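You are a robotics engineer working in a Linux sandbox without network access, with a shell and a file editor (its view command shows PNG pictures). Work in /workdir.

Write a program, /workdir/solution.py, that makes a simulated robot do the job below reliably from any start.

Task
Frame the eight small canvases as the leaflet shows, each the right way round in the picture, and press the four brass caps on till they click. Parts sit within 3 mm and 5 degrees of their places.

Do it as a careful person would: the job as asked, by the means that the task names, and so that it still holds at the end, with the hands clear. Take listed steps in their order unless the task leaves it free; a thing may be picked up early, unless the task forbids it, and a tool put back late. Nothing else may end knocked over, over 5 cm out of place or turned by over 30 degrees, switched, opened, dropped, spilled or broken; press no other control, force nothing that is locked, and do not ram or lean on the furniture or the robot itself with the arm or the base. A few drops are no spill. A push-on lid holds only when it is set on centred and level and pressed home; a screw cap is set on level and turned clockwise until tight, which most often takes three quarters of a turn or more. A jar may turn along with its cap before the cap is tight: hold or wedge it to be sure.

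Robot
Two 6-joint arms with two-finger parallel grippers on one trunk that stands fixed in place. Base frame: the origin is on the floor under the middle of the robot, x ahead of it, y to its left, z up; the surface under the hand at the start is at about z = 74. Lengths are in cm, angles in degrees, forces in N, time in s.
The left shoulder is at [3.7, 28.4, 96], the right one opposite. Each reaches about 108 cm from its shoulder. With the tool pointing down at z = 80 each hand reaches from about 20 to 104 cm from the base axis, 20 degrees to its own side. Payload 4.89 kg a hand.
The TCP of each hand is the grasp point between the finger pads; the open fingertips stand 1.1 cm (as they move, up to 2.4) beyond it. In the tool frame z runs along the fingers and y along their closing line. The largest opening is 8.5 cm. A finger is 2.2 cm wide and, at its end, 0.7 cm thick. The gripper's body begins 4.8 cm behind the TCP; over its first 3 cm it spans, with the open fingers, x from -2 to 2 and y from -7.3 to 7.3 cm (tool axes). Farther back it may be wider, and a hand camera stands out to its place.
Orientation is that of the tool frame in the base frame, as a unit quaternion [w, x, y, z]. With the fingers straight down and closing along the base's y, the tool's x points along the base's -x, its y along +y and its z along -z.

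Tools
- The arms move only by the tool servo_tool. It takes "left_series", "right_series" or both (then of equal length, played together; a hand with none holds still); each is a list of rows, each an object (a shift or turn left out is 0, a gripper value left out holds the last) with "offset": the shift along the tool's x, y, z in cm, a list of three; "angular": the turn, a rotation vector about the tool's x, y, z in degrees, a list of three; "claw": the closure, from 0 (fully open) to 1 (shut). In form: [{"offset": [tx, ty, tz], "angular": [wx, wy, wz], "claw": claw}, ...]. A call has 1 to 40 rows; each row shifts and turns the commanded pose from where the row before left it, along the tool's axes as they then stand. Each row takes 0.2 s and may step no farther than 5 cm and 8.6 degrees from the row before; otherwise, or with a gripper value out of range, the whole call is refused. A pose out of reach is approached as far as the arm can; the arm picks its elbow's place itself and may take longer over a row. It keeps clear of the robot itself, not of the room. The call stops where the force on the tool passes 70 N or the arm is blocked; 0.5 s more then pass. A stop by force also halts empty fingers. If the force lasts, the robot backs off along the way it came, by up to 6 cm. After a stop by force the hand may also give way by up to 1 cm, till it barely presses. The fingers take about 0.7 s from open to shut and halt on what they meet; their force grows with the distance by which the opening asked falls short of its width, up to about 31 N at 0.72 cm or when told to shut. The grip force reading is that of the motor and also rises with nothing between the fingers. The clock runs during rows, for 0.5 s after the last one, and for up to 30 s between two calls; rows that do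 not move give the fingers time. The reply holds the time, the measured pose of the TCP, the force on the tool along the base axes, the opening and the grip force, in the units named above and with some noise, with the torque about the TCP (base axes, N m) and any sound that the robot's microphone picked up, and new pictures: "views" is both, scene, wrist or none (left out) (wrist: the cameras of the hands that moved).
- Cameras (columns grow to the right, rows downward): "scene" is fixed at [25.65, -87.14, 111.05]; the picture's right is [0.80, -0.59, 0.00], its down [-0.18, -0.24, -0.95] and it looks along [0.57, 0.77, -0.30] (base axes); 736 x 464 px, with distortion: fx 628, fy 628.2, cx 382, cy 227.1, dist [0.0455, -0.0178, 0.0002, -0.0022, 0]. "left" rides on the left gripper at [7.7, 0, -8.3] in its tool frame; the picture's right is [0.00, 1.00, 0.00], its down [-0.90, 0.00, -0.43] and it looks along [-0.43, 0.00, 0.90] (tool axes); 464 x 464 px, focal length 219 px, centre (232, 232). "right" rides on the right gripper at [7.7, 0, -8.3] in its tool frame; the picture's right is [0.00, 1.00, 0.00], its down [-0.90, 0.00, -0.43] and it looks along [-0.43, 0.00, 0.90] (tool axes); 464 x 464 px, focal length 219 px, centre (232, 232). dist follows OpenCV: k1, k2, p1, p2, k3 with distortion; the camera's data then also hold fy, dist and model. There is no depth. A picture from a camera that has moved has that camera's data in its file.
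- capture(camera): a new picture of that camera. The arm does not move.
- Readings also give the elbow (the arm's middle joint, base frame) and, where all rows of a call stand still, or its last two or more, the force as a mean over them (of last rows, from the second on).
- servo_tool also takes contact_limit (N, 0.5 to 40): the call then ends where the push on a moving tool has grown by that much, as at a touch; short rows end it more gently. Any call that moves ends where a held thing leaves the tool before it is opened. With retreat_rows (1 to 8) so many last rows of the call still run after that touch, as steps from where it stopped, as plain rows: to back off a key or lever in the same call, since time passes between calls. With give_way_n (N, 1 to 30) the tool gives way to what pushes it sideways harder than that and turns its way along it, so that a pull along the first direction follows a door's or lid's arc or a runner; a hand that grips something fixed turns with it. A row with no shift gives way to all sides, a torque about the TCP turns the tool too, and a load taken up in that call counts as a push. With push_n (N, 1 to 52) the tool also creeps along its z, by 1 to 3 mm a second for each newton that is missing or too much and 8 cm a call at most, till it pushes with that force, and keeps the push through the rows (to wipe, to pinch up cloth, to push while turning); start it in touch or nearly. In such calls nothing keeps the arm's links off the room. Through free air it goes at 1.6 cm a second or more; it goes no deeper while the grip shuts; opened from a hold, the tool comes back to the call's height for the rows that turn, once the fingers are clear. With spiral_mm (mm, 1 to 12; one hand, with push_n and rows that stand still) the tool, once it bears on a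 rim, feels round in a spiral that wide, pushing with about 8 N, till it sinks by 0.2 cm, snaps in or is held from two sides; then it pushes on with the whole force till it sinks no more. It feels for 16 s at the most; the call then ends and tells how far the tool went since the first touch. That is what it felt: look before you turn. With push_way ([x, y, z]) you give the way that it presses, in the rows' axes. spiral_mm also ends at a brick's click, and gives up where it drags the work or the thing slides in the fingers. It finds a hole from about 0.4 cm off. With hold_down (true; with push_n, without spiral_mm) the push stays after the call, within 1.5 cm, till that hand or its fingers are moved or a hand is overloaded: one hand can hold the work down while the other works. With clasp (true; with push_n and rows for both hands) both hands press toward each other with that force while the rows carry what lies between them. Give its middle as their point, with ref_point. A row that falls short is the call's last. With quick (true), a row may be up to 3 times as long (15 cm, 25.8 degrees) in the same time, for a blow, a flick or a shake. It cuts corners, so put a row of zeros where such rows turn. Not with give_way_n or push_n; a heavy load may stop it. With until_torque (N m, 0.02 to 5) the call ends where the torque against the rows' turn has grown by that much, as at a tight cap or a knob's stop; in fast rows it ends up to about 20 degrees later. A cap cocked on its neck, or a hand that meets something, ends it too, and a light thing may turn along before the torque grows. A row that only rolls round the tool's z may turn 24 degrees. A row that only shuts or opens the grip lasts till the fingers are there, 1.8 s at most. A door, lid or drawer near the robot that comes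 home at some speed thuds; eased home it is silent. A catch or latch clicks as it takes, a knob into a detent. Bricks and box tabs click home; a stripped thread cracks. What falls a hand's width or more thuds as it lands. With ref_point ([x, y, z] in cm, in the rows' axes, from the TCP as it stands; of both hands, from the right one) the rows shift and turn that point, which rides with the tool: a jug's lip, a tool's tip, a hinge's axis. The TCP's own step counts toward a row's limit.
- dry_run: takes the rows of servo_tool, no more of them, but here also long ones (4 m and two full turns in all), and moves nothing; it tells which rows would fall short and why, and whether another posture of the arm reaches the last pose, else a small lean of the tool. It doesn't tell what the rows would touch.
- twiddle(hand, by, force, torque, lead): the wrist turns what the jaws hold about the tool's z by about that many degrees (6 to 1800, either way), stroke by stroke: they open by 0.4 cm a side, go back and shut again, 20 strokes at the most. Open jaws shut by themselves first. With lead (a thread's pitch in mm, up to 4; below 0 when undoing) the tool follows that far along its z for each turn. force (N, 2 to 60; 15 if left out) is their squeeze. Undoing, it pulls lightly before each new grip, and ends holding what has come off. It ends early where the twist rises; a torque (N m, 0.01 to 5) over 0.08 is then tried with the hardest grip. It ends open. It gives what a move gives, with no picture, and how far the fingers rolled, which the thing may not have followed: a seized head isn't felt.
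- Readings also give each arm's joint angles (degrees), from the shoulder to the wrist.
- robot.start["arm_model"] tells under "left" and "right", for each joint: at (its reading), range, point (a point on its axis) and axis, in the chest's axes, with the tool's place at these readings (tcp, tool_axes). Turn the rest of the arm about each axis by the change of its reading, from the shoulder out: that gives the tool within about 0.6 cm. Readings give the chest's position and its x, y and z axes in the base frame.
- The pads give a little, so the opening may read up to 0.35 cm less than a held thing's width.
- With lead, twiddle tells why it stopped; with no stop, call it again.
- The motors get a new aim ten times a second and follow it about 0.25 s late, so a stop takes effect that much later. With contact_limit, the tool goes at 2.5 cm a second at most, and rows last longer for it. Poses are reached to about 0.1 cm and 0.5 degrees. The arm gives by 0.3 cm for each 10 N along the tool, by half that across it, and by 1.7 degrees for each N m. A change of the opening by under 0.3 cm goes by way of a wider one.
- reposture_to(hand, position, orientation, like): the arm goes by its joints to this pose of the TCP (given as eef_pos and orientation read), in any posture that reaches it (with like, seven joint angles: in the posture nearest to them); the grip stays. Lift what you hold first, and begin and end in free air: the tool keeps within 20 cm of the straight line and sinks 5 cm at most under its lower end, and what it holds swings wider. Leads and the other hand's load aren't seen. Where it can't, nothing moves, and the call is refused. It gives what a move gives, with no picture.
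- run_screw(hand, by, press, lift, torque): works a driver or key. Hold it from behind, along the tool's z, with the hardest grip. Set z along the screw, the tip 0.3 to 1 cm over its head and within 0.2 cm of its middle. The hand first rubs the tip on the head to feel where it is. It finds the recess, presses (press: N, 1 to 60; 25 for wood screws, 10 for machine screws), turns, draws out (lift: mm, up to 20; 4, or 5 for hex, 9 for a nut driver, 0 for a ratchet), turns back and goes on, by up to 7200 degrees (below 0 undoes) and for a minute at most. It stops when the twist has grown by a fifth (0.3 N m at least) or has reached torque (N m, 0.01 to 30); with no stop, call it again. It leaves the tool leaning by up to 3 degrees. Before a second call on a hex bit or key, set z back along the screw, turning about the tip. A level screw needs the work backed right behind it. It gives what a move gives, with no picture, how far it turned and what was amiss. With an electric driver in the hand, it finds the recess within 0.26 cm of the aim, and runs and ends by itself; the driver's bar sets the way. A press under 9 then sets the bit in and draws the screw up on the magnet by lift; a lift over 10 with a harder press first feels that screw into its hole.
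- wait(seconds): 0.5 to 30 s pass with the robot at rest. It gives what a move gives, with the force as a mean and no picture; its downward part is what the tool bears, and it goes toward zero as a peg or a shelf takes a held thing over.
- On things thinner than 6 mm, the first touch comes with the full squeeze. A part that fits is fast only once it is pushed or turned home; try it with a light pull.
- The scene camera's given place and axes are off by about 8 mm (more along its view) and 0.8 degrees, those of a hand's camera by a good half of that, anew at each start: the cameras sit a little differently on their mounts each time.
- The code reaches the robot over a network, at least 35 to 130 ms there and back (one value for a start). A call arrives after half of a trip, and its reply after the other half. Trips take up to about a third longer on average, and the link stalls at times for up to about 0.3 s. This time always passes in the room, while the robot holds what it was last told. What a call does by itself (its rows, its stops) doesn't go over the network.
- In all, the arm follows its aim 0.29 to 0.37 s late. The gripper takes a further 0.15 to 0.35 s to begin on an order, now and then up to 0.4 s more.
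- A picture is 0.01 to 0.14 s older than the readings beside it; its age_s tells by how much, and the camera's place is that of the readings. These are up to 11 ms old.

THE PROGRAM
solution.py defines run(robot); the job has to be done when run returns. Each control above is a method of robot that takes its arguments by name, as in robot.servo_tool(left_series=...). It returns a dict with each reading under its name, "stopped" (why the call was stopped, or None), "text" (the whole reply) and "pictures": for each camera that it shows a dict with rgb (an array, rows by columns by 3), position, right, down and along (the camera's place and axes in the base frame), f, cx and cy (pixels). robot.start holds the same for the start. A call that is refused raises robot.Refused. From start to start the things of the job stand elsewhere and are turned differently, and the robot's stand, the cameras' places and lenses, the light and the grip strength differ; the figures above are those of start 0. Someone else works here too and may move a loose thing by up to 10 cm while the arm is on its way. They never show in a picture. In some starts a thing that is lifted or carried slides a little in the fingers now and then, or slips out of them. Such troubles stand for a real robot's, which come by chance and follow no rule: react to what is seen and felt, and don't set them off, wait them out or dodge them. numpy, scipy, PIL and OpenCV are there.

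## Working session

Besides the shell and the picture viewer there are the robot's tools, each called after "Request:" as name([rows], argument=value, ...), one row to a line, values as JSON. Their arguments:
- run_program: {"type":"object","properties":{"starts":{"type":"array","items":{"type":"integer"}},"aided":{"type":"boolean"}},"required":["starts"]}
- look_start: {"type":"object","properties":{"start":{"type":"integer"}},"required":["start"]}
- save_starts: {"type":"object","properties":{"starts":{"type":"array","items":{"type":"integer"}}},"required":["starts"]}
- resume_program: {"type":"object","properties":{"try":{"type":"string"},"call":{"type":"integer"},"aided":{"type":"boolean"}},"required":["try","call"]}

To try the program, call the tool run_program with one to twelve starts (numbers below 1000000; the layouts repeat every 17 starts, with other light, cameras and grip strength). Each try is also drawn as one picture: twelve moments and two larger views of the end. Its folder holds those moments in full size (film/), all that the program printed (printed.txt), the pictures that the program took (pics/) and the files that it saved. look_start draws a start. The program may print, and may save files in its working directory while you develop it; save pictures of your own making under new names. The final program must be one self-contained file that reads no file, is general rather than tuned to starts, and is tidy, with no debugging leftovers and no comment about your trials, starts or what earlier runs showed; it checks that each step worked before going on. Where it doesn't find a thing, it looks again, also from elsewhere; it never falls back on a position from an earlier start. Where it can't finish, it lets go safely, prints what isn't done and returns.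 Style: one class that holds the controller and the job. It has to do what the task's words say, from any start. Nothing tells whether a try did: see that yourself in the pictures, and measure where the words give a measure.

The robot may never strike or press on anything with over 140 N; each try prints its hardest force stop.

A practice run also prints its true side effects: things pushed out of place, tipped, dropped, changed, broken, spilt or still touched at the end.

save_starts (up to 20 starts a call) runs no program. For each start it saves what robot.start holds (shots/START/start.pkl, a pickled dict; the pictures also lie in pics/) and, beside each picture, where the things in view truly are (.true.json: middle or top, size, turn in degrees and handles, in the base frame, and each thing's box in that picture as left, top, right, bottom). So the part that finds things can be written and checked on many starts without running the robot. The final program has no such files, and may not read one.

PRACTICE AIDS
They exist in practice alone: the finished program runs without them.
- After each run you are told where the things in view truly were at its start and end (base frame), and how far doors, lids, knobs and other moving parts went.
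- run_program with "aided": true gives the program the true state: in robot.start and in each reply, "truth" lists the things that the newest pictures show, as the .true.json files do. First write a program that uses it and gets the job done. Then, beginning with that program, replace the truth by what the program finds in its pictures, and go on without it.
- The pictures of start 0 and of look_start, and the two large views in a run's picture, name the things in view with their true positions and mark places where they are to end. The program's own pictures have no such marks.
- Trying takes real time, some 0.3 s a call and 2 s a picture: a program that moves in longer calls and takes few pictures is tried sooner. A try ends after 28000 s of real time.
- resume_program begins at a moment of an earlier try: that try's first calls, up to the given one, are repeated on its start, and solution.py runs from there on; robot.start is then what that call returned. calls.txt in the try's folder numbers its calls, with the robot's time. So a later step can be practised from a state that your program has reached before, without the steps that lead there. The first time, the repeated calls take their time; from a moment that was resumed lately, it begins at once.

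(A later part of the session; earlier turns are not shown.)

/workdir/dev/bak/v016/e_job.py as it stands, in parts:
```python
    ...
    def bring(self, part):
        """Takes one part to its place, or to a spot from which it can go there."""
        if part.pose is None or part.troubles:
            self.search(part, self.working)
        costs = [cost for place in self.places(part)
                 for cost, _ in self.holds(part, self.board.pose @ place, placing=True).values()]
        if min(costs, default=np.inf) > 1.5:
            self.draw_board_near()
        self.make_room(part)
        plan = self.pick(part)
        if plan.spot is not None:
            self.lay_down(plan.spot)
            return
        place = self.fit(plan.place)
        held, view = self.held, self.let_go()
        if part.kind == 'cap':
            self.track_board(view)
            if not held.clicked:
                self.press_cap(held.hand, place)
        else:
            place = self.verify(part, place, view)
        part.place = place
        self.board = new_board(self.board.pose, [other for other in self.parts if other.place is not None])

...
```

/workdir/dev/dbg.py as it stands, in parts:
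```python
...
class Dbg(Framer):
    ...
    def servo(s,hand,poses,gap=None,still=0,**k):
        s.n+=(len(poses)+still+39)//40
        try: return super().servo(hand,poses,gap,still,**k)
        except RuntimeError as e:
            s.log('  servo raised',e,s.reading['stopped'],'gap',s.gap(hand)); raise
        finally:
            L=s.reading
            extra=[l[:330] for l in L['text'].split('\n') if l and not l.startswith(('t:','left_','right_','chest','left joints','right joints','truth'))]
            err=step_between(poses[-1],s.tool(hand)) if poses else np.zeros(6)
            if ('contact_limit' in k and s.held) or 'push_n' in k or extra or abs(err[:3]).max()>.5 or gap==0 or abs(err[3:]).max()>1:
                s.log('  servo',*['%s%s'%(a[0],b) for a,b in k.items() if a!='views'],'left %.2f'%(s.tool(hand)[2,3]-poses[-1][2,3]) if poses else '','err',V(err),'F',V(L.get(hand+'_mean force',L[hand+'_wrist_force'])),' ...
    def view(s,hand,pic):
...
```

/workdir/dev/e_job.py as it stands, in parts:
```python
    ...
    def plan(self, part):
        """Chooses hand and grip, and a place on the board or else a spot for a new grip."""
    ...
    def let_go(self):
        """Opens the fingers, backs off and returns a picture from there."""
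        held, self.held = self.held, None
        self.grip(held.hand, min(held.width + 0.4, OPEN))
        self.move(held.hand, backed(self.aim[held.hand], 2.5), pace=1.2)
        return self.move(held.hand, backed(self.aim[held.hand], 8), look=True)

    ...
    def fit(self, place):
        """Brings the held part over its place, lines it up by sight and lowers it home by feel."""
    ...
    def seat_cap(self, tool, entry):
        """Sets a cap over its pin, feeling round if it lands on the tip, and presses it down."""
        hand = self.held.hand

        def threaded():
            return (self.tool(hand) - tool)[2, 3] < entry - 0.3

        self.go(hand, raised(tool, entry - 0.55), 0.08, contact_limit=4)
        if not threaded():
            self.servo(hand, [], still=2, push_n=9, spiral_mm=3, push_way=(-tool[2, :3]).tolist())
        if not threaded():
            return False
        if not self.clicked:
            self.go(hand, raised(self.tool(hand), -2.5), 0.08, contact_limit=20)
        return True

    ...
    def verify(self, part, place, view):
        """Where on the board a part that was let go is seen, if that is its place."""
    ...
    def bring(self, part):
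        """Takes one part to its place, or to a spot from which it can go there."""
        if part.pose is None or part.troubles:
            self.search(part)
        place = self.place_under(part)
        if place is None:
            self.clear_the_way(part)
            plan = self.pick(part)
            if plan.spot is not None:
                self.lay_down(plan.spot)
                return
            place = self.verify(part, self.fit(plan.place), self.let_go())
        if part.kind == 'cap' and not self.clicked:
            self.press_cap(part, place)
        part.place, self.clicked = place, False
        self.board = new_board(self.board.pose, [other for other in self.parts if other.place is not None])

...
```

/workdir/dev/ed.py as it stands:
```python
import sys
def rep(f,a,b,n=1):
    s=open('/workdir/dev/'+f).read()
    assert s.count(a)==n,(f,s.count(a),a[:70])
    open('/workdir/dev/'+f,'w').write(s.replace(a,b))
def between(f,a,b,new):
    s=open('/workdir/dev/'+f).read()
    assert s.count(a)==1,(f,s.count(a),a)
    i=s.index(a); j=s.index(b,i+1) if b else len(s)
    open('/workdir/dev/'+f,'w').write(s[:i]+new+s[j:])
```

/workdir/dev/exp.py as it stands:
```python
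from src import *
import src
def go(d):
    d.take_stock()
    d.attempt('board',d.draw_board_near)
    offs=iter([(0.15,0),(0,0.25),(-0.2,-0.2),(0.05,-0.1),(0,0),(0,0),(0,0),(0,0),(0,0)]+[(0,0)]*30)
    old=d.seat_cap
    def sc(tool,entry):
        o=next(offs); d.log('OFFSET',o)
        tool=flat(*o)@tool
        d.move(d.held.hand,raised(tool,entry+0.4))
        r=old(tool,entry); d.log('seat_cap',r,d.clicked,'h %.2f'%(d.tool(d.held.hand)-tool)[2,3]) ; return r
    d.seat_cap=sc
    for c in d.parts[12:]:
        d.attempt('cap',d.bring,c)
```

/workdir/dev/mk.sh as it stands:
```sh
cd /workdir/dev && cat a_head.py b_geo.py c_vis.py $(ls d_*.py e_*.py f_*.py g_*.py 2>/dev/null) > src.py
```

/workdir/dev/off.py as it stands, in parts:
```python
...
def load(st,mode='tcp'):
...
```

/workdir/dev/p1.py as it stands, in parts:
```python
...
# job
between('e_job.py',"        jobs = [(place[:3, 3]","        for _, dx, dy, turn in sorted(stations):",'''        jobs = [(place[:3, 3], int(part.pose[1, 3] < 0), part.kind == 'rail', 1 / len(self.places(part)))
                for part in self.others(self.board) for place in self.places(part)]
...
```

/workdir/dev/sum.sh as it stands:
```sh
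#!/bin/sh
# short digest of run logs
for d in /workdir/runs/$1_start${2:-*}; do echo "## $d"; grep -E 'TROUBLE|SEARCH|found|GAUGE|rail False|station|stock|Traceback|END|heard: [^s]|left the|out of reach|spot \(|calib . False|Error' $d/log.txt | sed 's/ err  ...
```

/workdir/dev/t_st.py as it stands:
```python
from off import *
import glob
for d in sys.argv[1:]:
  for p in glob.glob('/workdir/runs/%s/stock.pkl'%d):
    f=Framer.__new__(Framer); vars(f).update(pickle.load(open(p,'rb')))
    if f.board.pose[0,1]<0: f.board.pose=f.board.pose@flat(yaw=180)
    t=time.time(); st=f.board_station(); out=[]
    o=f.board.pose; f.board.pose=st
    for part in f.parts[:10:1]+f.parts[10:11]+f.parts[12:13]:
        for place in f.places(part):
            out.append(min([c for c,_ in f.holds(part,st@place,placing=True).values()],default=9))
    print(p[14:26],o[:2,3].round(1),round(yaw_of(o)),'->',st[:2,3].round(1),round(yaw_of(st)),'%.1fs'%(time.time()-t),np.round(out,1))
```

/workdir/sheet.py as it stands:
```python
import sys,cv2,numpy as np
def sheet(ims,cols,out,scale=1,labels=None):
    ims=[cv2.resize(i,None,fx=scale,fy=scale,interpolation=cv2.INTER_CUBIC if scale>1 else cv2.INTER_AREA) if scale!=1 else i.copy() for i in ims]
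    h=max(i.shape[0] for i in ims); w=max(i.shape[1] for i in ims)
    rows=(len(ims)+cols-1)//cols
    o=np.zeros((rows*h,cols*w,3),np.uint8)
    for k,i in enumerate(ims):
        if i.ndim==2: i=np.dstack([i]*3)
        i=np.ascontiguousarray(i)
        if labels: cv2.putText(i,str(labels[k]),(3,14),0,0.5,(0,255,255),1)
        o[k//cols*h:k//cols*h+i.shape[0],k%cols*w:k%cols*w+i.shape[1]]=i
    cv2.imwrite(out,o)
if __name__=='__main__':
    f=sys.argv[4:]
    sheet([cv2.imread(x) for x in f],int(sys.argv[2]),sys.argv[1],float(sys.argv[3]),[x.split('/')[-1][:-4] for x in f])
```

```bash
cd /workdir; for s in 3 8; do echo "## $s"; awk '/===== cap/{p=1} p' runs/017_start$s/log.txt | grep -vE 'released|=====|err \[0 0 0 0 0 0\] F[^g]*gap [0-9.]*$' | cut -c1-520; done
```

```text
## 3
 123 #34 plan cap (92.67 -19.25 74.00 y-1.63 t0.0) right (0, 6, 0) place (14.45 -10.55 3.39 y0.00 t0.0) spot None 1.5s
 133 #36     fit  cap v25 sup 1.00 n 34 d [.03 .06 0 0 0 -.33]
 134 #37     fit  cap v26 sup 1.00 n 36 d [-.02 .03 0 0 0 2.06]
 144 #43     fit  cap v27 sup 0.71 n 14 d [0 0 -.06 0 0 0]
 144 #43     fit  cap v27 sup 0.79 n 14 d [-.01 -.02 -.03 0 0 0]
 144 #43     fit  board v27 sup 0.45 n 54 d [0 -.01 0 0 0 -.01]
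 144 #43     fit  board v27 sup 0.76 n 55 d [-.04 -.03 0 0 0 .38]
 144 #43 SEARCH board (76.11 10.57 74.00 y-87.51 t0.0) TRUE [76.1, 10.6] z74.0 y-88.0 t0
 152 #47 found board (76.13 10.56 74.00 y-87.63 t0.0) TRUE [76.1, 10.6] z74.0 y-88.0 t0
 157 #50     fit  cap v31 sup 0.19 n 16 d [0 0 -.72 0 0 0]
 157 #50     fit  cap v31 sup 0.28 n 18 d [-.02 -.01 -.95 0 0 0]
 160 #52 OFFSET (0.15, 0)
 163 #54   servo c4 left 0.48 err [-.13 .01 -.47 .15 -.04 -.10] F [.20 -.70 1.10] T [0 .02 .01] gap 1.63 TOUCH
 168 #55   servo p9 s3 p[0.1087256395280224, -9.936442014919313e-12, 0.9940793406353303]  err [0 0 0 0 0 0] F [-.35 .39 6.62] T [.03 -.01 0] gap 1.63 the right tool went since the first touch: [-0.29, -0.03, -0.91] heard: snap stopped in row 2 (right hand): it sank and bears again, or is held from two sides; the commanded pose is now the measured one
 168 #55 seat_cap True True h 0.03
 168 #55 let go (14.44 -10.63 3.42 y75.10 t0.5)
 173 #58 plan cap (90.73 -24.03 74.00 y-0.20 t0.0) right (0, 6, 0) place (-14.45 -10.55 3.39 y0.00 t0.0) spot None 0.9s
 178 #59     fit  cap v33 sup 1.00 n 34 d [.04 .09 0 0 0 -.22]
 180 #60     fit  cap v34 sup 1.00 n 36 d [-.01 0 0 0 0 -.90]
 193 #68 OFFSET (0, 0.25)
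 197 #70   servo c4 left 0.60 err [-.14 .04 -.58 -.02 .13 -.26] F [.60 .70 .80] T [0 -.01 -.01] gap 1.66 TOUCH
 202 #71   servo p9 s3 p[0.10779319050498892, -1.030335425429529e-09, 0.9941808830637942]  err [0 0 0 0 0 0] F [-.86 -.44 6.12] T [-.01 -.02 -.03] gap 1.66 the right tool went since the first touch: [-0.15, -0.31, -1.02] heard: snap stopped in row 2 (right hand): it sank and bears again, or is held from two sides; the commanded pose is now the measured one
 202 #71 seat_cap True True h 0.02
 202 #71 let go (-14.47 -10.64 3.41 y125.15 t0.1)
 207 #74     fit  board v36 sup 1.00 n 416 d [.02 -.08 0 0 0 .03]
 207 #74 plan cap (102.44 -25.45 74.00 y-0.12 t0.0) right (0, 18, 0) place (14.45 10.55 3.39 y0.00 t0.0) spot None 0.6s
 212 #75     fit  cap v37 sup 1.00 n 36 d [0 .12 0 0 0 .19]
 224 #82     fit  board v39 sup 1.00 n 149 d [-.12 -.03 0 0 0 .08]
 226 #84 OFFSET (-0.2, -0.2)
 230 #86   servo c4 left 0.58 err [-.12 -.11 -.58 -.12 -.05 -.16] F [.50 .50 -.30] T [.01 -.02 .01] gap 1.68 TOUCH
 236 #87   servo p9 s3 p[0.3086646963241822, 2.5044777910003e-10, 0.9511787978145059]  err [0 0 0 0 0 0] F [-.51 -.25 6.42] T [.01 -.08 .02] gap 1.68 the right tool went since the first touch: [0.17, 0.23, -0.88] heard: snap stopped in row 2 (right hand): it sank and bears again, or is held from two sides; the commanded pose is now the measured one
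 236 #87 seat_cap True True h 0.13
 236 #87 let go (14.56 10.52 3.53 y100.06 t0.0)
 241 #90 plan cap (105.88 -19.46 74.00 y0.68 t0.0) right (0, -36, 0) place (-14.45 10.55 3.39 y0.00 t0.0) spot None 0.3s
 250 #91     fit  cap v41 sup 1.00 n 32 d [0 .11 0 0 0 -.74]
 251 #92     fit  cap v42 sup 1.00 n 32 d [0 0 0 0 0 -1.41]
 262 #98     fit  cap v43 sup 0.40 n 10 d [0 0 0 0 0 0]
 262 #98     fit  cap v43 sup 0.40 n 10 d [.02 -.03 .05 0 0 0]
 262 #98     fit  board v43 sup 0.00 n 0 d [0 0 0 0 0 0]
 264 #100 OFFSET (0.05, -0.1)
 269 #102   servo c4 left 0.11 err [.07 -.07 -.08 .25 .01 -.10] F [.40 .90 -.30] T [.02 .03 .05] gap 1.63
 276 #103   servo c20 left 1.53 err [.90 -.03 -1.24 -.05 1.13 -.16] F [-.20 .90 .10] T [.01 -.06 .04] gap 1.63 heard: snap TOUCH
 276 #103 seat_cap True True h -0.40
 276 #103 let go (-14.46 10.57 3.01 y105.33 t1.1)
 279 #105   servo left -0.08 err [-.08 .01 .04 .25 -1.04 .23] F [-.80 -.10 .30] T [-.01 .01 .02] gap 2.08
 281 #106   servo left 0.20 err [.09 .08 -.18 .25 -1.04 .23] F [-.62 -.29 -.21] T [-.01 0 -.01] gap 2.08
 281 #106 END real 361s cpu 45s
## 8
 120 #34 plan cap (93.12 -33.07 74.00 y5.08 t0.0) right (0, 0, 0) place (14.45 -10.55 3.39 y0.00 t0.0) spot None 1.9s
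 130 #36     fit  cap v25 sup 1.00 n 34 d [-.06 .03 0 0 0 .77]
 132 #37     fit  cap v26 sup 1.00 n 34 d [0 -.01 0 0 0 -4.65]
 142 #43     fit  board v27 sup 0.98 n 77 d [-.03 .09 0 0 0 .07]
 144 #45 OFFSET (0.15, 0)
 148 #47   servo c4 left 0.56 err [-.04 .03 -.56 -.34 -.03 .01] F [.20 .40 .90] T [-.01 .04 -.01] gap 1.69 TOUCH
 153 #48   servo p9 s3 p[0.0016470041997625627, -2.8333280710218095e-11, 1.0000061437540855]  err [0 0 0 0 0 0] F [-.60 .48 6.65] T [.01 -.09 .01] gap 1.69 the right tool went since the first touch: [-0.29, -0.06, -0.88] heard: snap stopped in row 2 (right hand): it sank and bears again, or is held from two sides; the commanded pose is now the measured one
 153 #48 seat_cap True True h 0.13
 153 #48 let go (14.45 -10.64 3.52 y109.99 t0.4)
 158 #51 plan cap (96.41 -36.74 74.00 y-0.64 t0.0) right (0, 6, 0) place (-14.45 -10.55 3.39 y0.00 t0.0) spot None 1.2s
 165 #53     fit  cap v30 sup 1.00 n 36 d [0 .02 0 0 0 1.51]
 178 #61 OFFSET (0, 0.25)
 181 #63   servo c4 left 0.54 err [-.10 -.02 -.54 .02 -.10 -.43] F [0 -.70 1.40] T [0 .02 -.01] gap 1.67 TOUCH
 186 #64   servo p9 s3 p[0.10183575718233645, -4.553948123617591e-10, 0.9948087649030086]  err [0 0 0 0 0 0] F [-.60 -.76 6.15] T [-.03 -.01 -.01] gap 1.67 the right tool went since the first touch: [-0.15, -0.26, -0.87] heard: snap stopped in row 2 (right hand): it sank and bears again, or is held from two sides; the commanded pose is now the measured one
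 186 #64 seat_cap True True h 0.13
 186 #64 let go (-14.45 -10.67 3.52 y130.31 t0.0)
 190 #67 plan cap (99.83 -25.77 74.00 y-1.16 t0.0) right (0, 12, 0) place (14.45 10.55 3.39 y0.00 t0.0) spot None 0.6s
 195 #68     fit  cap v33 sup 1.00 n 34 d [-.07 .08 0 0 0 .49]
 197 #69     fit  cap v34 sup 1.00 n 36 d [0 -.05 0 0 0 -.64]
 208 #77 OFFSET (-0.2, -0.2)
 212 #79   servo c4 left 0.54 err [-.11 -.04 -.53 -.41 -.14 .07] F [.60 1.00 .60] T [-.01 0 -.02] gap 1.61 TOUCH
 217 #80   servo p9 s3 p[0.20652933945615964, 7.46325990517903e-10, 0.9784480732836827]  err [0 0 0 0 0 0] F [-.56 .68 6.49] T [0 -.04 .01] gap 1.61 the right tool went since the first touch: [0.13, 0.15, -0.86] heard: snap stopped in row 2 (right hand): it sank and bears again, or is held from two sides; the commanded pose is now the measured one
 217 #80 seat_cap True True h 0.15
 217 #80 let go (14.51 10.51 3.54 y95.17 t0.7)
 221 #83 plan cap (107.34 -36.09 74.00 y0.41 t0.0) right (0, 24, 0) place (-14.45 10.55 3.39 y0.00 t0.0) spot None 0.3s
 224 #84     fit  cap v37 sup 1.00 n 36 d [-.10 .04 0 0 0 .33]
 226 #85     fit  cap v38 sup 1.00 n 36 d [-.04 0 0 0 0 .59]
 239 #93 OFFSET (0.05, -0.1)
 242 #95   servo c4 left 0.41 err [-.20 .07 -.36 -.06 .03 -.01] F [-1.50 .30 -.30] T [-.04 .02 0] gap 1.7 TOUCH
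 246 #96   servo p9 s3 p[0.4105255876703666, 1.515004647501477e-09, 0.9118573035495448]  err [0 0 0 0 0 0] F [-2.65 -.67 5.35] T [.01 -.03 .01] gap 1.7 the right tool went since the first touch: [-0.11, -0.04, -0.72] heard: snap stopped in row 2 (right hand): it sank and bears again, or is held from two sides; the commanded pose is now the measured one
 246 #96 seat_cap True True h 0.12
 246 #96 let go (-14.44 10.55 3.52 y120.06 t0.5)
 251 #99 END real 309s cpu 46s
```

```bash
cd /workdir/dev; cp exp.py exp_cap.py; echo > exp.py; python3 - <<'E'
from ed import *
rep('e_job.py',"spiral_mm=3","spiral_mm=4")
rep('e_job.py',"""            place = self.verify(part, self.fit(plan.place), self.let_go())
""","""            place = self.fit(plan.place)
            place = self.verify(part, place, self.let_go())
""")
rep('dbg.py',"if a!='views']","if a not in('views','push_way')]")
rep('dbg.py',"'TOUCH' if 'as much as' in e else e for e in extra","'TOUCH' if 'as much as' in e else e.replace('the commanded pose is now the measured one','').replace('tool went since the first touch','went').replace('it sank and bears again, or is held from two sides','sank') for e in extra")
E
sh mk.sh; python3 t_st.py '01[567]_*'
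```

```text
015_start0/s [81.3 -1.7] -88 -> [76.3 -3.7] -88 1.8s [0.  0.  0.  0.  0.  0.  0.  0.  0.1 0.2 0.1 0.2 0.  0.  0.  0.  0.  0. ]
016_start2/s [78.6  3. ] -13 -> [78.6  3. ] -13 1.7s [0.7 0.2 0.1 0.1 0.2 0.1 0.1 0.1 0.  0.  0.  0.  0.1 1.  0.  0.  0.1 0.4]
016_start6/s [78.4  0.5] -87 -> [76.4 -1.5] -91 1.7s [0.  0.  0.  0.  0.  0.  0.  0.  0.1 0.2 0.1 0.2 0.  0.  0.  0.  0.  0. ]
016_start4/s [80.9  4.7] -22 -> [78.9 -1.3] 2 1.7s [0.4 0.1 0.1 0.1 0.4 0.1 0.1 0.1 0.  0.  0.  0.  0.1 2.5 0.  0.  0.2 0.2]
016_start5/s [84.5 -4.5] -17 -> [ 79.5 -10.5] -5 1.8s [0.4 0.1 0.1 0.1 0.2 0.1 0.1 0.1 0.  0.  0.  0.  0.1 0.8 0.  0.  0.1 0.8]
016_start7/s [82.4 12.1] -6 -> [79.4  4.1] 2 1.7s [0.3 0.1 0.1 0.1 0.8 0.2 0.1 0.1 0.  0.  0.  0.  0.1 1.6 0.  0.  0.5 0.2]
015_start10/ [84.7  8.7] -80 -> [75.7  6.7] -88 2.1s [0.  0.  0.  0.  0.  0.  0.  0.  0.1 0.1 0.1 0.1 0.  0.  0.  0.  0.  0.1]
017_start8/s [83.3 -2.2] -95 -> [76.3 -2.2] -91 1.8s [0.  0.  0.  0.  0.  0.  0.  0.  0.1 0.2 0.1 0.2 0.  0.  0.  0.  0.  0. ]
015_start4/s [81.   4.7] -22 -> [80.   2.7] 2 1.7s [0.4 0.1 0.1 0.1 0.9 0.2 0.1 0.1 0.  0.  0.  0.  0.1 2.4 0.  0.  0.5 0.2]
016_start1/s [84.2 -4. ] -154 -> [ 79.2 -10. ] -178 1.7s [0.1 0.1 0.1 0.2 0.1 0.1 0.1 0.4 0.  0.  0.  0.  1.4 0.1 0.5 0.1 0.  0. ]
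017_start3/s [82.9 14.6] -92 -> [75.9 10.6] -88 2.0s [0.  0.  0.  0.  0.  0.  0.  0.  0.1 0.1 0.1 0.1 0.  0.  0.  0.  0.  0.1]
```

Request:
run_program(starts=[7,4,9,11,12], aided=true)

```text
start 7: the program ran to its end; ended at 687 s after 348 calls; force stops 0; side effects: none; picture: runs/018_start7/film.png
truly, at the start (base frame, cm): backing board middle [82.5, 12.1, 76.2], turned 174.0 degrees; blue mini canvas middle [83.7, 56.3, 74.8], turned 78.0 degrees; yellow mini canvas middle [66.7, 30.3, 74.8], turned 86.0 degrees; orange mini canvas middle [102.1, 41.9, 74.8], turned -116.0 degrees; purple mini canvas middle [81.2, 30.3, 74.8], turned 91.0 degrees; teal mini canvas middle [90.7, 31.5, 74.8], turned -89.0 degrees; green mini canvas middle [69.8, 49.9, 74.8], turned -96.0 degrees; brown mini canvas middle [69.7, 40.0, 74.8], turned 107.0 degrees; red mini canvas middle [81.2, 44.8, 74.8], turned 122.0 degrees; long frame rail middle [83.2, -12.1, 75.2], turned 1.0 degrees; long frame rail middle [80.0, -17.3, 75.2], turned 4.0 degrees; short frame rail middle [80.3, -23.6, 75.2], turned 2.0 degrees; short frame rail middle [79.1, -39.0, 75.2], turned -98.0 degrees; corner cap middle [99.3, -23.9, 74.8], turned -106.0 degrees; corner cap middle [93.1, -38.0, 74.8], turned 131.0 degrees; corner cap middle [94.6, -30.2, 74.8], turned -153.0 degrees
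truly, at the end (base frame, cm): backing board middle [79.8, -13.5, 76.2], turned -180.0 degrees; blue mini canvas middle [70.3, -9.1, 75.9], turned 0.0 degrees; yellow mini canvas middle [76.6, -9.1, 75.9], turned -1.0 degrees; orange mini canvas middle [83.0, -9.0, 75.9], turned 0.0 degrees; purple mini canvas middle [89.4, -9.0, 75.9], turned 1.0 degrees; teal mini canvas middle [70.3, -18.0, 75.9], turned 0.0 degrees; green mini canvas middle [76.7, -17.9, 75.9], turned 0.0 degrees; brown mini canvas middle [83.1, -17.9, 75.9], turned 0.0 degrees; red mini canvas middle [89.5, -17.9, 75.9], turned 0.0 degrees; long frame rail middle [79.9, -24.1, 76.3], turned 0.0 degrees; long frame rail middle [79.8, -2.9, 76.3], turned 0.0 degrees; short frame rail middle [65.4, -13.5, 76.3], turned 90.0 degrees; short frame rail middle [94.3, -13.5, 76.3], turned 90.0 degrees; corner cap middle [94.4, -24.0, 78.4], turned -105.0 degrees; corner cap middle [65.3, -3.1, 78.4], turned 162.0 degrees; corner cap middle [65.5, -24.2, 78.4], turned -152.0 degrees
The picture is framed and all four caps clicked.

start 4: the program ran to its end; ended at 740 s after 357 calls; force stops 0; side effects: none; picture: runs/018_start4/film.png
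truly, at the start (base frame, cm): backing board middle [80.9, 4.7, 76.2], turned -22.0 degrees; blue mini canvas middle [81.8, 50.5, 74.8], turned 166.0 degrees; yellow mini canvas middle [70.3, 29.2, 74.8], turned 99.0 degrees; orange mini canvas middle [93.9, 38.6, 74.8], turned -38.0 degrees; purple mini canvas middle [81.3, 27.5, 74.8], turned 75.0 degrees; teal mini canvas middle [91.7, 26.2, 74.8], turned -80.0 degrees; green mini canvas middle [68.8, 52.4, 74.8], turned 101.0 degrees; brown mini canvas middle [69.0, 43.0, 74.8], turned -27.0 degrees; red mini canvas middle [81.4, 38.5, 74.8], turned -67.0 degrees; long frame rail middle [79.5, -16.6, 75.2], turned 6.0 degrees; long frame rail middle [82.9, -22.7, 75.2], turned 1.0 degrees; short frame rail middle [77.6, -28.4, 75.2], turned -3.0 degrees; short frame rail middle [88.4, -43.7, 75.2], turned -173.0 degrees; corner cap middle [97.9, -17.6, 74.8], turned -50.0 degrees; corner cap middle [81.8, -37.1, 74.8], turned 62.0 degrees; corner cap middle [102.0, -28.5, 74.8], turned 111.0 degrees
truly, at the end (base frame, cm): backing board middle [79.2, -13.1, 76.2], turned 5.0 degrees; blue mini canvas middle [69.3, -9.5, 75.9], turned 5.0 degrees; yellow mini canvas middle [75.6, -8.9, 75.9], turned 4.0 degrees; orange mini canvas middle [82.0, -8.4, 75.9], turned 4.0 degrees; purple mini canvas middle [88.4, -7.8, 75.9], turned 5.0 degrees; teal mini canvas middle [70.0, -18.4, 75.9], turned 5.0 degrees; green mini canvas middle [76.4, -17.8, 75.9], turned 5.0 degrees; brown mini canvas middle [82.8, -17.2, 75.9], turned 5.0 degrees; red mini canvas middle [89.2, -16.7, 75.9], turned 5.0 degrees; long frame rail middle [80.2, -23.6, 76.3], turned 5.0 degrees; long frame rail middle [78.3, -2.6, 76.3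], turned 5.0 degrees; short frame rail middle [93.6, -11.9, 76.3], turned -85.0 degrees; short frame rail middle [64.8, -14.3, 76.3], turned -85.0 degrees; corner cap middle [92.7, -1.4, 78.4], turned -38.0 degrees; corner cap middle [63.9, -3.8, 78.5], turned 103.0 degrees; corner cap middle [65.7, -24.9, 78.4], turned 122.0 degrees
green: it slipped out of the fingers
The picture is framed and all four caps clicked.

start 9: the program ran to its end; ended at 1113 s after 418 calls; force stops 0; side effects: none; picture: runs/018_start9/film.png
truly, at the start (base frame, cm): backing board middle [79.8, 13.5, 76.2], turned -88.0 degrees; blue mini canvas middle [93.8, 57.6, 74.8], turned 46.0 degrees; yellow mini canvas middle [69.6, 35.6, 74.8], turned -73.0 degrees; orange mini canvas middle [96.9, 45.7, 74.8], turned 100.0 degrees; purple mini canvas middle [79.4, 37.2, 74.8], turned -5.0 degrees; teal mini canvas middle [95.5, 35.3, 74.8], turned -82.0 degrees; green mini canvas middle [75.0, 68.4, 74.8], turned 31.0 degrees; brown mini canvas middle [69.8, 49.3, 74.8], turned 78.0 degrees; red mini canvas middle [81.3, 49.9, 74.8], turned -59.0 degrees; long frame rail middle [81.1, -6.8, 75.2], turned 1.0 degrees; long frame rail middle [86.9, -11.2, 75.2], turned 0.0 degrees; short frame rail middle [74.7, -16.3, 75.2], turned -3.0 degrees; short frame rail middle [74.2, -34.1, 75.2], turned -83.0 degrees; corner cap middle [89.8, -18.7, 74.8], turned -64.0 degrees; corner cap middle [85.8, -28.3, 74.8], turned 14.0 degrees; corner cap middle [105.3, -9.9, 74.8], turned -158.0 degrees
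truly, at the end (base frame, cm): backing board middle [76.0, 11.3, 76.2], turned -89.0 degrees; blue mini canvas middle [80.2, 21.1, 75.9], turned -88.0 degrees; yellow mini canvas middle [80.4, 14.6, 75.9], turned -89.0 degrees; orange mini canvas middle [80.6, 8.2, 75.9], turned -89.0 degrees; purple mini canvas middle [80.7, 1.8, 75.9], turned -89.0 degrees; teal mini canvas middle [71.4, 20.9, 75.9], turned -89.0 degrees; green mini canvas middle [71.4, 14.4, 75.9], turned -89.0 degrees; brown mini canvas middle [71.6, 8.0, 75.9], turned -89.0 degrees; red mini canvas middle [71.8, 1.6, 75.9], turned -89.0 degrees; long frame rail middle [65.4, 11.2, 76.3], turned 91.0 degrees; long frame rail middle [93.5, 11.7, 75.2], turned -89.0 degrees; short frame rail middle [74.7, -16.3, 75.2], turned -3.0 degrees; short frame rail middle [74.2, -34.1, 75.2], turned -83.0 degrees; corner cap middle [89.8, -18.7, 74.8], turned -64.0 degrees; corner cap middle [85.8, -28.3, 74.8], turned 14.0 degrees; corner cap middle [105.3, -9.9, 74.8], turned -158.0 degrees
purple: it slipped out of the fingers
long rail: it slipped out of the fingers
long rail: it is nowhere to be seen
long rail: it is nowhere to be seen
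long rail: it is nowhere to be seen
long rail: it is nowhere to be seen
Not fitted: long rail, short rail, short rail, cap, cap, cap, cap

start 11: the program ran to its end; ended at 662 s after 325 calls; force stops 0; side effects: none; picture: runs/018_start11/film.png
truly, at the start (base frame, cm): backing board middle [83.8, 7.0, 76.2], turned -88.0 degrees; blue mini canvas middle [89.2, 50.2, 74.8], turned -34.0 degrees; yellow mini canvas middle [70.1, 29.1, 74.8], turned 95.0 degrees; orange mini canvas middle [91.1, 38.2, 74.8], turned -54.0 degrees; purple mini canvas middle [81.8, 28.3, 74.8], turned 98.0 degrees; teal mini canvas middle [94.6, 28.8, 74.8], turned -107.0 degrees; green mini canvas middle [75.4, 46.3, 74.8], turned -76.0 degrees; brown mini canvas middle [67.0, 36.5, 74.8], turned 88.0 degrees; red mini canvas middle [79.2, 37.4, 74.8], turned -71.0 degrees; long frame rail middle [84.7, -15.4, 75.2], turned 5.0 degrees; long frame rail middle [80.7, -21.2, 75.2], turned -4.0 degrees; short frame rail middle [102.6, -40.9, 75.2], turned 3.0 degrees; short frame rail middle [78.0, -45.6, 75.2], turned -19.0 degrees; corner cap middle [104.2, -24.5, 74.8], turned -81.0 degrees; corner cap middle [83.3, -27.8, 74.8], turned -11.0 degrees; corner cap middle [89.9, -29.8, 74.8], turned -59.0 degrees
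truly, at the end (base frame, cm): backing board middle [75.8, 2.6, 76.2], turned -87.0 degrees; blue mini canvas middle [79.7, 12.4, 75.9], turned -88.0 degrees; yellow mini canvas middle [80.1, 5.9, 75.9], turned -87.0 degrees; orange mini canvas middle [80.3, -0.4, 75.9], turned -87.0 degrees; purple mini canvas middle [80.7, -6.8, 75.9], turned -87.0 degrees; teal mini canvas middle [70.9, 12.0, 75.9], turned -87.0 degrees; green mini canvas middle [71.1, 5.5, 75.9], turned -87.0 degrees; brown mini canvas middle [71.5, -0.9, 75.9], turned -87.0 degrees; red mini canvas middle [71.8, -7.2, 75.9], turned -87.0 degrees; long frame rail middle [86.4, 3.1, 76.3], turned 93.0 degrees; long frame rail middle [65.2, 2.2, 76.3], turned 93.0 degrees; short frame rail middle [75.2, 17.1, 76.3], turned 3.0 degrees; short frame rail middle [76.4, -11.9, 76.3], turned 3.0 degrees; corner cap middle [87.0, -11.4, 78.4], turned -73.0 degrees; corner cap middle [65.9, -12.3, 78.4], turned 5.0 degrees; corner cap middle [64.6, 16.5, 78.4], turned -22.0 degrees
The picture is framed and all four caps clicked.

start 12: the program ran to its end; ended at 676 s after 347 calls; force stops 0; side effects: none; picture: runs/018_start12/film.png
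truly, at the start (base frame, cm): backing board middle [86.0, 3.3, 76.2], turned 95.0 degrees; blue mini canvas middle [77.2, 47.4, 74.8], turned -18.0 degrees; yellow mini canvas middle [68.9, 25.2, 74.8], turned 95.0 degrees; orange mini canvas middle [90.5, 43.0, 74.8], turned 82.0 degrees; purple mini canvas middle [79.4, 26.7, 74.8], turned -110.0 degrees; teal mini canvas middle [98.1, 25.8, 74.8], turned -77.0 degrees; green mini canvas middle [80.3, 61.4, 74.8], turned -25.0 degrees; brown mini canvas middle [67.2, 34.5, 74.8], turned 88.0 degrees; red mini canvas middle [78.4, 37.4, 74.8], turned -109.0 degrees; long frame rail middle [80.5, -16.8, 75.2], turned -3.0 degrees; long frame rail middle [78.6, -22.5, 75.2], turned -5.0 degrees; short frame rail middle [78.1, -29.4, 75.2], turned 3.0 degrees; short frame rail middle [73.8, -44.5, 75.2], turned 113.0 degrees; corner cap middle [98.1, -25.3, 74.8], turned 92.0 degrees; corner cap middle [103.2, -26.9, 74.8], turned -166.0 degrees; corner cap middle [97.8, -35.3, 74.8], turned 24.0 degrees
truly, at the end (base frame, cm): backing board middle [76.1, 0.9, 76.2], turned 88.0 degrees; blue mini canvas middle [80.8, 10.3, 75.9], turned -92.0 degrees; yellow mini canvas middle [80.7, 3.9, 75.9], turned -92.0 degrees; orange mini canvas middle [80.5, -2.5, 75.9], turned -92.0 degrees; purple mini canvas middle [80.2, -8.9, 75.9], turned -91.0 degrees; teal mini canvas middle [72.0, 10.6, 75.9], turned -92.0 degrees; green mini canvas middle [71.7, 4.2, 75.9], turned -92.0 degrees; brown mini canvas middle [71.6, -2.2, 75.9], turned -92.0 degrees; red mini canvas middle [71.3, -8.6, 75.9], turned -92.0 degrees; long frame rail middle [86.7, 0.5, 76.3], turned -92.0 degrees; long frame rail middle [65.5,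 1.2, 76.3], turned 88.0 degrees; short frame rail middle [76.5, 15.4, 76.3], turned -2.0 degrees; short frame rail middle [75.5, -13.6, 76.3], turned 178.0 degrees; corner cap middle [86.1, -13.9, 78.4], turned 99.0 degrees; corner cap middle [66.1, 15.7, 78.4], turned -133.0 degrees; corner cap middle [65.0, -13.2, 78.4], turned 56.0 degrees
The picture is framed and all four caps clicked.
```

```bash
cd /workdir; sh dev/sum.sh 018 '*' 190 | head -70; awk '/===== long rail/{n++} n==2||n==3' runs/018_start9/log.txt | cut -c1-200 | head -50
```

```text
## /workdir/runs/018_start11
  71 #27 stock; standing 329 missing []
  71 #27 station (83.76 7.00 y-87.44) -> (75.76 3.00 y-87.44)
 119 #34 station (75.79 3.17 y-87.24) -> (75.79 3.17 y-87.24)
 432 #194   GAUGE [.03 .01 .11 0 0 .12] (88.89 3.32 79.36 y92.98) TRUE [88.9, 3.3] z79.2 y93.0 t0
 468 #216   GAUGE [-.01 -.01 .14 0 0 .06] (76.65 -15.32 79.25 y-177.30 t0.3) TRUE [76.6, -15.4] z79.1 y3.0 t0
 662 #325 END real 931s cpu 68s
## /workdir/runs/018_start12
  72 #27 stock; standing 386 missing []
  72 #27 station (85.98 3.28 y-84.85) -> (75.98 1.28 y-92.85)
 120 #34 station (76.10 1.35 y-92.03) -> (76.10 1.35 y-92.03)
 394 #181 plan long rail (80.48 -16.82 y177.27) right (0, 0, -22) place None spot (81.00 24.00 y0.00) 2.3s
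 439 #203   GAUGE [-.02 .01 .13 0 0 .04] (89.18 0.41 79.29 y88.03 t0.2) TRUE [89.2, 0.5] z79.1 y-92.0 t0
 556 #287 SEARCH board (76.05 0.90 y-92.05) TRUE [76.1, 0.9] z74.0 y88.0 t0
 563 #291 found board (76.02 0.90 y-91.99) TRUE [76.1, 0.9] z74.0 y88.0 t0
 676 #347 END real 1025s cpu 74s
## /workdir/runs/018_start4
  70 #27 stock; standing 354 missing []
  70 #27 station (80.95 4.68 y-21.78) -> (79.95 2.68 y2.22)
 119 #34 station (80.39 2.50 y-2.52) -> (79.39 -1.50 y1.48)
 132 #41 station (79.41 -1.37 y1.72) -> (79.41 -1.37 y1.72)
 149 #49   GAUGE [0 -.06 -.11 -2.65 0 0] (89.00 3.32 76.81 y1.33 t2.3) TRUE [89.0, 3.4] z76.7 y1.0 t2
 237 #94   GAUGE [0 .03 -.39 .13 0 0] (70.05 2.87 76.40 y1.65 t0.4) TRUE [70.0, 2.9] z76.4 y2.0 t0
 318 #138   servo raised it slipped out of the fingers stopped in row 8 (left hand): the held thing left the tool; the commanded pose is now the measured one gap 0.0
 318 #138   servo left -0.02 F [-1.60 1.80 -1.00] T [-.11 -.08 .01] gap 0.0 stopped in row 8 (left hand): the held thing left the tool; 
 318 #138 TROUBLE RuntimeError('it slipped out of the fingers')
 320 #140 SEARCH green (72.07 28.48 y59.87) TRUE [69.6, 46.7] z74.0 y92.0 t0
 367 #158 found green (69.64 46.69 y91.64) TRUE [69.6, 46.7] z74.0 y92.0 t0
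 441 #197   GAUGE [.02 -.01 .10 0 0 -.20] (80.63 -15.56 79.28 y1.39 t0.4) TRUE [80.6, -15.6] z79.2 y1.0 t0
 523 #254 station (80.12 -1.41 y1.85) -> (79.12 -13.41 y1.85)
 540 #261 station (79.41 -12.97 y4.02) -> (79.41 -12.97 y0.02)
 553 #268 station (79.52 -13.04 y3.58) -> (79.52 -13.04 y3.58)
 740 #358 END real 1136s cpu 83s
## /workdir/runs/018_start7
  70 #27 stock; standing 354 missing []
  70 #27 station (82.43 12.05 y-5.63) -> (79.43 4.05 y2.37)
 121 #34 station (79.37 4.25 y2.22) -> (79.37 4.25 y2.22)
 378 #173   GAUGE [.02 .03 .11 0 0 .40] (80.41 -9.71 79.12 y2.37 t0.2) TRUE [80.3, -9.7] z79.0 y2.0 t0
 470 #242 station (79.85 4.23 y2.06) -> (79.85 -13.77 y-1.94)
 490 #249 station (79.91 -13.47 y-0.33) -> (79.91 -13.47 y-0.33)
 499 #251 SEARCH short rail (79.10 -39.06 y82.14) TRUE [71.8, -39.0] z74.0 y-97.0 t0
 508 #255 found short rail (71.85 -39.03 y82.91) TRUE [71.8, -39.0] z74.0 y-97.0 t0
 670 #340   GAUGE [.01 0 -.12 0 0 0] (97.19 -0.97 79.05 y54.88 t0.2) TRUE [94.4, -24.0] z77.5 y-105.0 t0
 687 #348 END real 1045s cpu 71s
## /workdir/runs/018_start9
  70 #27 stock; standing 212 missing []
  70 #27 station (79.77 13.55 y-88.46) -> (75.77 11.55 y-88.46)
 119 #34 station (75.92 11.67 y-88.53) -> (75.92 11.67 y-88.53)
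 132 #40   servo raised it slipped out of the fingers stopped in row 4 (left hand): the held thing left the tool; the commanded pose is now the measured one gap 0.0
 132 #40   servo left -0.03 F [-.70 .90 0] T [-.02 0 .04] gap 0.0 stopped in row 4 (left hand): the held thing left the tool; 
 132 #40 TROUBLE RuntimeError('it slipped out of the fingers')
 135 #42 SEARCH purple (79.32 37.21 y-5.19) TRUE [79.3, 37.1] z74.0 y-5.0 t0
 142 #45 found purple (79.30 37.15 y-5.17) TRUE [79.3, 37.1] z74.0 y-5.0 t0
 328 #139   GAUGE [0 0 -.67 -.04 0 0] (71.61 7.94 76.29 y-88.83 t0.1) TRUE [71.6, 7.9] z76.3 y-89.0 t0
 453 #206   servo raised it slipped out of the fingers stopped in row 4 (left hand): the held thing left the tool; the commanded pose is now the measured one gap 0.04
 453 #206   servo left 0.07 F [.43 -.21 .11] T [-.01 .01 -.02] gap 0.04 stopped in row 4 (left hand): the held thing left the tool; 
 453 #206 TROUBLE RuntimeError('it slipped out of the fingers')
 456 #208 SEARCH long rail (90.04 11.56 y-88.60) TRUE [93.5, 11.7] z74.0 y-89.0 t180
 462 #211 found long rail (93.11 11.72 75.12 y91.31 t3.1) TRUE [93.5, 11.7] z74.0 y-89.0 t180
 475 #213 SEARCH long rail (93.53 11.72 75.14 y91.48 t3.1) TRUE [93.5, 11.7] z74.0 y-89.0 t180
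 632 #264 TROUBLE RuntimeError('it is nowhere to be seen')
 632 #264 SEARCH long rail (93.53 11.72 75.14 y91.48 t3.1) TRUE [93.5, 11.7] z74.0 y-89.0 t180
 791 #315 TROUBLE RuntimeError('it is nowhere to be seen')
 791 #315 SEARCH long rail (93.53 11.72 75.14 y91.48 t3.1) TRUE [93.5, 11.7] z74.0 y-89.0 t180
 948 #366 TROUBLE RuntimeError('it is nowhere to be seen')
 948 #366 SEARCH long rail (93.53 11.72 75.14 y91.48 t3.1) TRUE [93.5, 11.7] z74.0 y-89.0 t180
1106 #417 TROUBLE RuntimeError('it is nowhere to be seen')
1113 #418 END real 1519s cpu 275s
 431 #197 ===== long rail
 431 #197 plan long rail (86.95 -11.22 74.00 y0.20 t0.0) left (0, 12, 0) place (0.00 10.55 1.06 y0.00 t0.0) spot None 0.3s
 446 #203   servo  err [0 0 0 0 0 0] F [.10 .06 -.09] T [-.02 -.15 .02] gap 2.0
 453 #206   servo raised it slipped out of the fingers stopped in row 4 (left hand): the held thing left the tool; the commanded pose is now the measured one gap 0.04
 453 #206   servo left 0.07 err [-.13 .02 -.04 -.10 -.08 -.04] F [.43 -.21 .11] T [-.01 .01 -.02] gap 0.04 stopped in row 4 (left hand): the held thing left the tool; 
 453 #206 TROUBLE RuntimeError('it slipped out of the fingers')
 456 #208 ===== long rail
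 456 #208 SEARCH long rail (90.04 11.56 74.00 y-88.60 t0.0) TRUE [93.5, 11.7] z74.0 y-89.0 t180
 462 #211     fit  board v71 sup 1.00 n 102 d [0 .09 0 0 0 -.07]
 462 #211     fit  long rail v71 sup 0.05 n 542 d [-.76 .21 -.25 -.03 -4.44 -2.41]
 462 #211     fit  long rail v71 sup 0.02 n 495 d [.09 -.03 .14 -.02 1.22 1.53]
 462 #211     fit  long rail v71 sup 0.04 n 532 d [.30 .35 .69 -.15 1.40 2.54]
 462 #211     fit  long rail v71 sup 0.64 n 560 d [-.32 .44 1.12 -3.03 .13 -.71]
 462 #211     fit  long rail v71 sup 0.44 n 586 d [.14 -.02 -.05 .34 -.23 -.43]
 462 #211     fit  long rail v71 sup 0.43 n 580 d [-.12 0 -.06 .30 -.34 -.39]
 462 #211     fit  long rail v71 sup 0.65 n 565 d [-.34 -.06 .12 -3.10 .09 -.69]
 462 #211     fit  long rail v71 sup 0.42 n 584 d [-.01 -.42 -.78 -.79 .36 -.71]
 462 #211     fit  long rail v71 sup 0.45 n 580 d [-.09 -.49 -1.03 .19 -.29 -.41]
 462 #211     fit  long rail v71 sup 0.42 n 582 d [-.02 -.47 -.70 -3.30 4.72 -2.33]
 462 #211     fit  long rail v71 sup 0.42 n 586 d [-.84 -.96 -1.97 .01 -.30 -.39]
 462 #211     fit  long rail v71 sup 0.65 n 565 d [.14 -.53 -.87 -3.09 .08 -.68]
 462 #211     fit  long rail v71 sup 0.42 n 578 d [.08 -.60 -1.12 .53 -.39 -.37]
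 462 #211     fit  long rail v71 sup 0.43 n 584 d [.53 -.39 -.55 -.99 2.30 -1.55]
 462 #211     fit  long rail v71 sup 0.33 n 577 d [.64 -.56 -1.03 .15 -.28 -.40]
 462 #211     fit  long rail v71 sup 0.36 n 583 d [.06 -.90 -1.68 -.94 1.19 .92]
 462 #211     fit  long rail v71 sup 0.65 n 563 d [-.34 -.57 -.88 -3.08 .04 1.32]
 462 #211     fit  long rail v71 sup 0.42 n 578 d [.60 -1.10 -2.11 .52 -.39 1.63]
 462 #211     fit  long rail v71 sup 0.39 n 565 d [1.13 -1.38 -2.66 -1.09 .74 1.17]
 462 #211     fit  long rail v71 sup 0.65 n 565 d [.16 -1.07 -1.87 -3.08 .02 1.32]
 462 #211     fit  long rail v71 sup 0.42 n 580 d [1.10 -1.60 -3.11 .50 -.44 1.66]
 462 #211     fit  long rail v71 sup 0.43 n 584 d [-.47 -.94 -1.68 -3.20 5.14 -2.52]
 462 #211     fit  long rail v71 sup 0.35 n 586 d [-1.10 -1.38 -2.80 -.73 .05 -.55]
 462 #211     fit  long rail v71 sup 0.34 n 580 d [.23 -.90 -1.55 -3.98 1.31 -1.03]
 462 #211 found long rail (93.11 11.72 75.12 y91.31 t3.1) TRUE [93.5, 11.7] z74.0 y-89.0 t180
 462 #211 plan long rail (93.11 11.72 75.12 y91.31 t3.1) left (0, 6, 0) place (0.00 10.55 1.06 y0.00 t0.0) spot None 0.2s
 473 #212     fit  long rail v73 sup 0.87 n 180 d [-.01 -.42 0 0 0 .16]
 475 #213     fit  long rail v74 sup 0.50 n 171 d [-.02 -.08 0 0 0 .12]
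 475 #213 SEARCH long rail (93.53 11.72 75.14 y91.48 t3.1) TRUE [93.5, 11.7] z74.0 y-89.0 t180
 483 #217     fit  long rail v76 sup 0.46 n 547 d [.14 .32 -.19 .74 1.53 -.86]
 483 #217     fit  long rail v76 sup 0.36 n 574 d [-.36 .03 -1.26 3.65 -.20 .03]
 483 #217     fit  long rail v76 sup 0.43 n 565 d [.09 .02 -1.31 3.72 -.34 .08]
 483 #217     fit  long rail v76 sup 0.46 n 576 d [-.45 .05 .10 .65 1.63 -1.15]
 483 #217     fit  long rail v76 sup 0.37 n 578 d [-.34 -.05 -.15 .90 -.12 -.49]
 483 #217     fit  long rail v76 sup 0.43 n 567 d [-.17 -.06 -.25 1.06 -.81 -.22]
 483 #217     fit  long rail v76 sup 0.48 n 583 d [-.13 -.31 -.47 .62 4.20 -1.98]
 483 #217     fit  long rail v76 sup 0.36 n 580 d [-.40 -.54 -1.16 .90 -.06 -.51]
 483 #217     fit  long rail v76 sup 0.45 n 568 d [-.23 -.50 -1.11 .81 .19 -.62]
 483 #217     fit  long rail v76 sup 0.39 n 574 d [-.93 -.45 -1.90 .48 1.17 1.05]
 483 #217     fit  long rail v76 sup 0.36 n 578 d [-.97 -.48 -2.10 .77 -.01 1.46]
 483 #217     fit  long rail v76 sup 0.49 n 552 d [.09 -.15 -.99 -1.31 1.02 .65]
```

```bash
cd /workdir/dev; python3 - <<'E'
from off import *
s=pickle.load(open('/workdir/runs/018_start9/stock.pkl','rb')); print(s['arms'])
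import glob
p=sorted(glob.glob('/workdir/shots/*/start.pkl'))[0]; st=pickle.load(open(p,'rb')); m=st['arm_model']['left']
for k in m: print(k,np.round(m[k],2).tolist())
E
ls ../runs/018_start9/film | head -20
```

```text
{'left': namespace(base=array([ 6.  , 42.  , 96.01]), side=np.float64(-13.405125000000002), span=np.float64(81.68934178578641), link=np.float64(10.004346000000002), tool=np.float64(24.20999999999659)), 'right': namespace(base=array([  6.  , -42.  ,  96.01]), side=np.float64(13.404537999999999), span=np.float64(81.71006389868298), link=np.float64(10.001502000000002), tool=np.float64(24.199999999996596))}
at [9.67, 9.64, 0.0, 97.69, 107.36, 89.98, 9.68]
range [[-170.0, 170.0], [-95.0, 112.0], [0.0, 0.0], [2.0, 164.0], [-66.0, 273.0], [-170.0, 170.0], [-175.0, 175.0]]
point [[6.0, 42.0, 0.0], [3.68, 28.4, 0.0], [3.68, 28.4, 0.0], [12.9, 40.11, 41.9], [49.79, 33.83, 30.22], [47.65, 21.31, 30.22], [57.52, 19.62, 20.22]]
axis [[0.0, 0.0, -1.0], [0.17, 0.99, 0.0], [0.0, 0.0, 0.0], [0.17, 0.99, 0.0], [-0.17, -0.99, 0.0], [0.99, -0.17, 0.0], [-0.0, 0.0, 1.0]]
00_0s.png
01_39s.png
02_65s.png
03_130s.png
04_185s.png
05_261s.png
06_333s.png
07_460s.png
08_653s.png
09_856s.png
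10_958s.png
11_1113s.pngTraceback (most recent call last):
  File "<stdin>", line 5, in <module>
    return _wrapfunc(a, 'round', decimals=decimals, out=out)
    return _wrapit(obj, method, *args, **kwds)
    result = getattr(arr, method)(*args, **kwds)
numpy._core._exceptions._UFuncOutputCastingError: Cannot cast ufunc 'multiply' output from dtype('float64') to dtype('bool') with casting rule 'same_kind'
```

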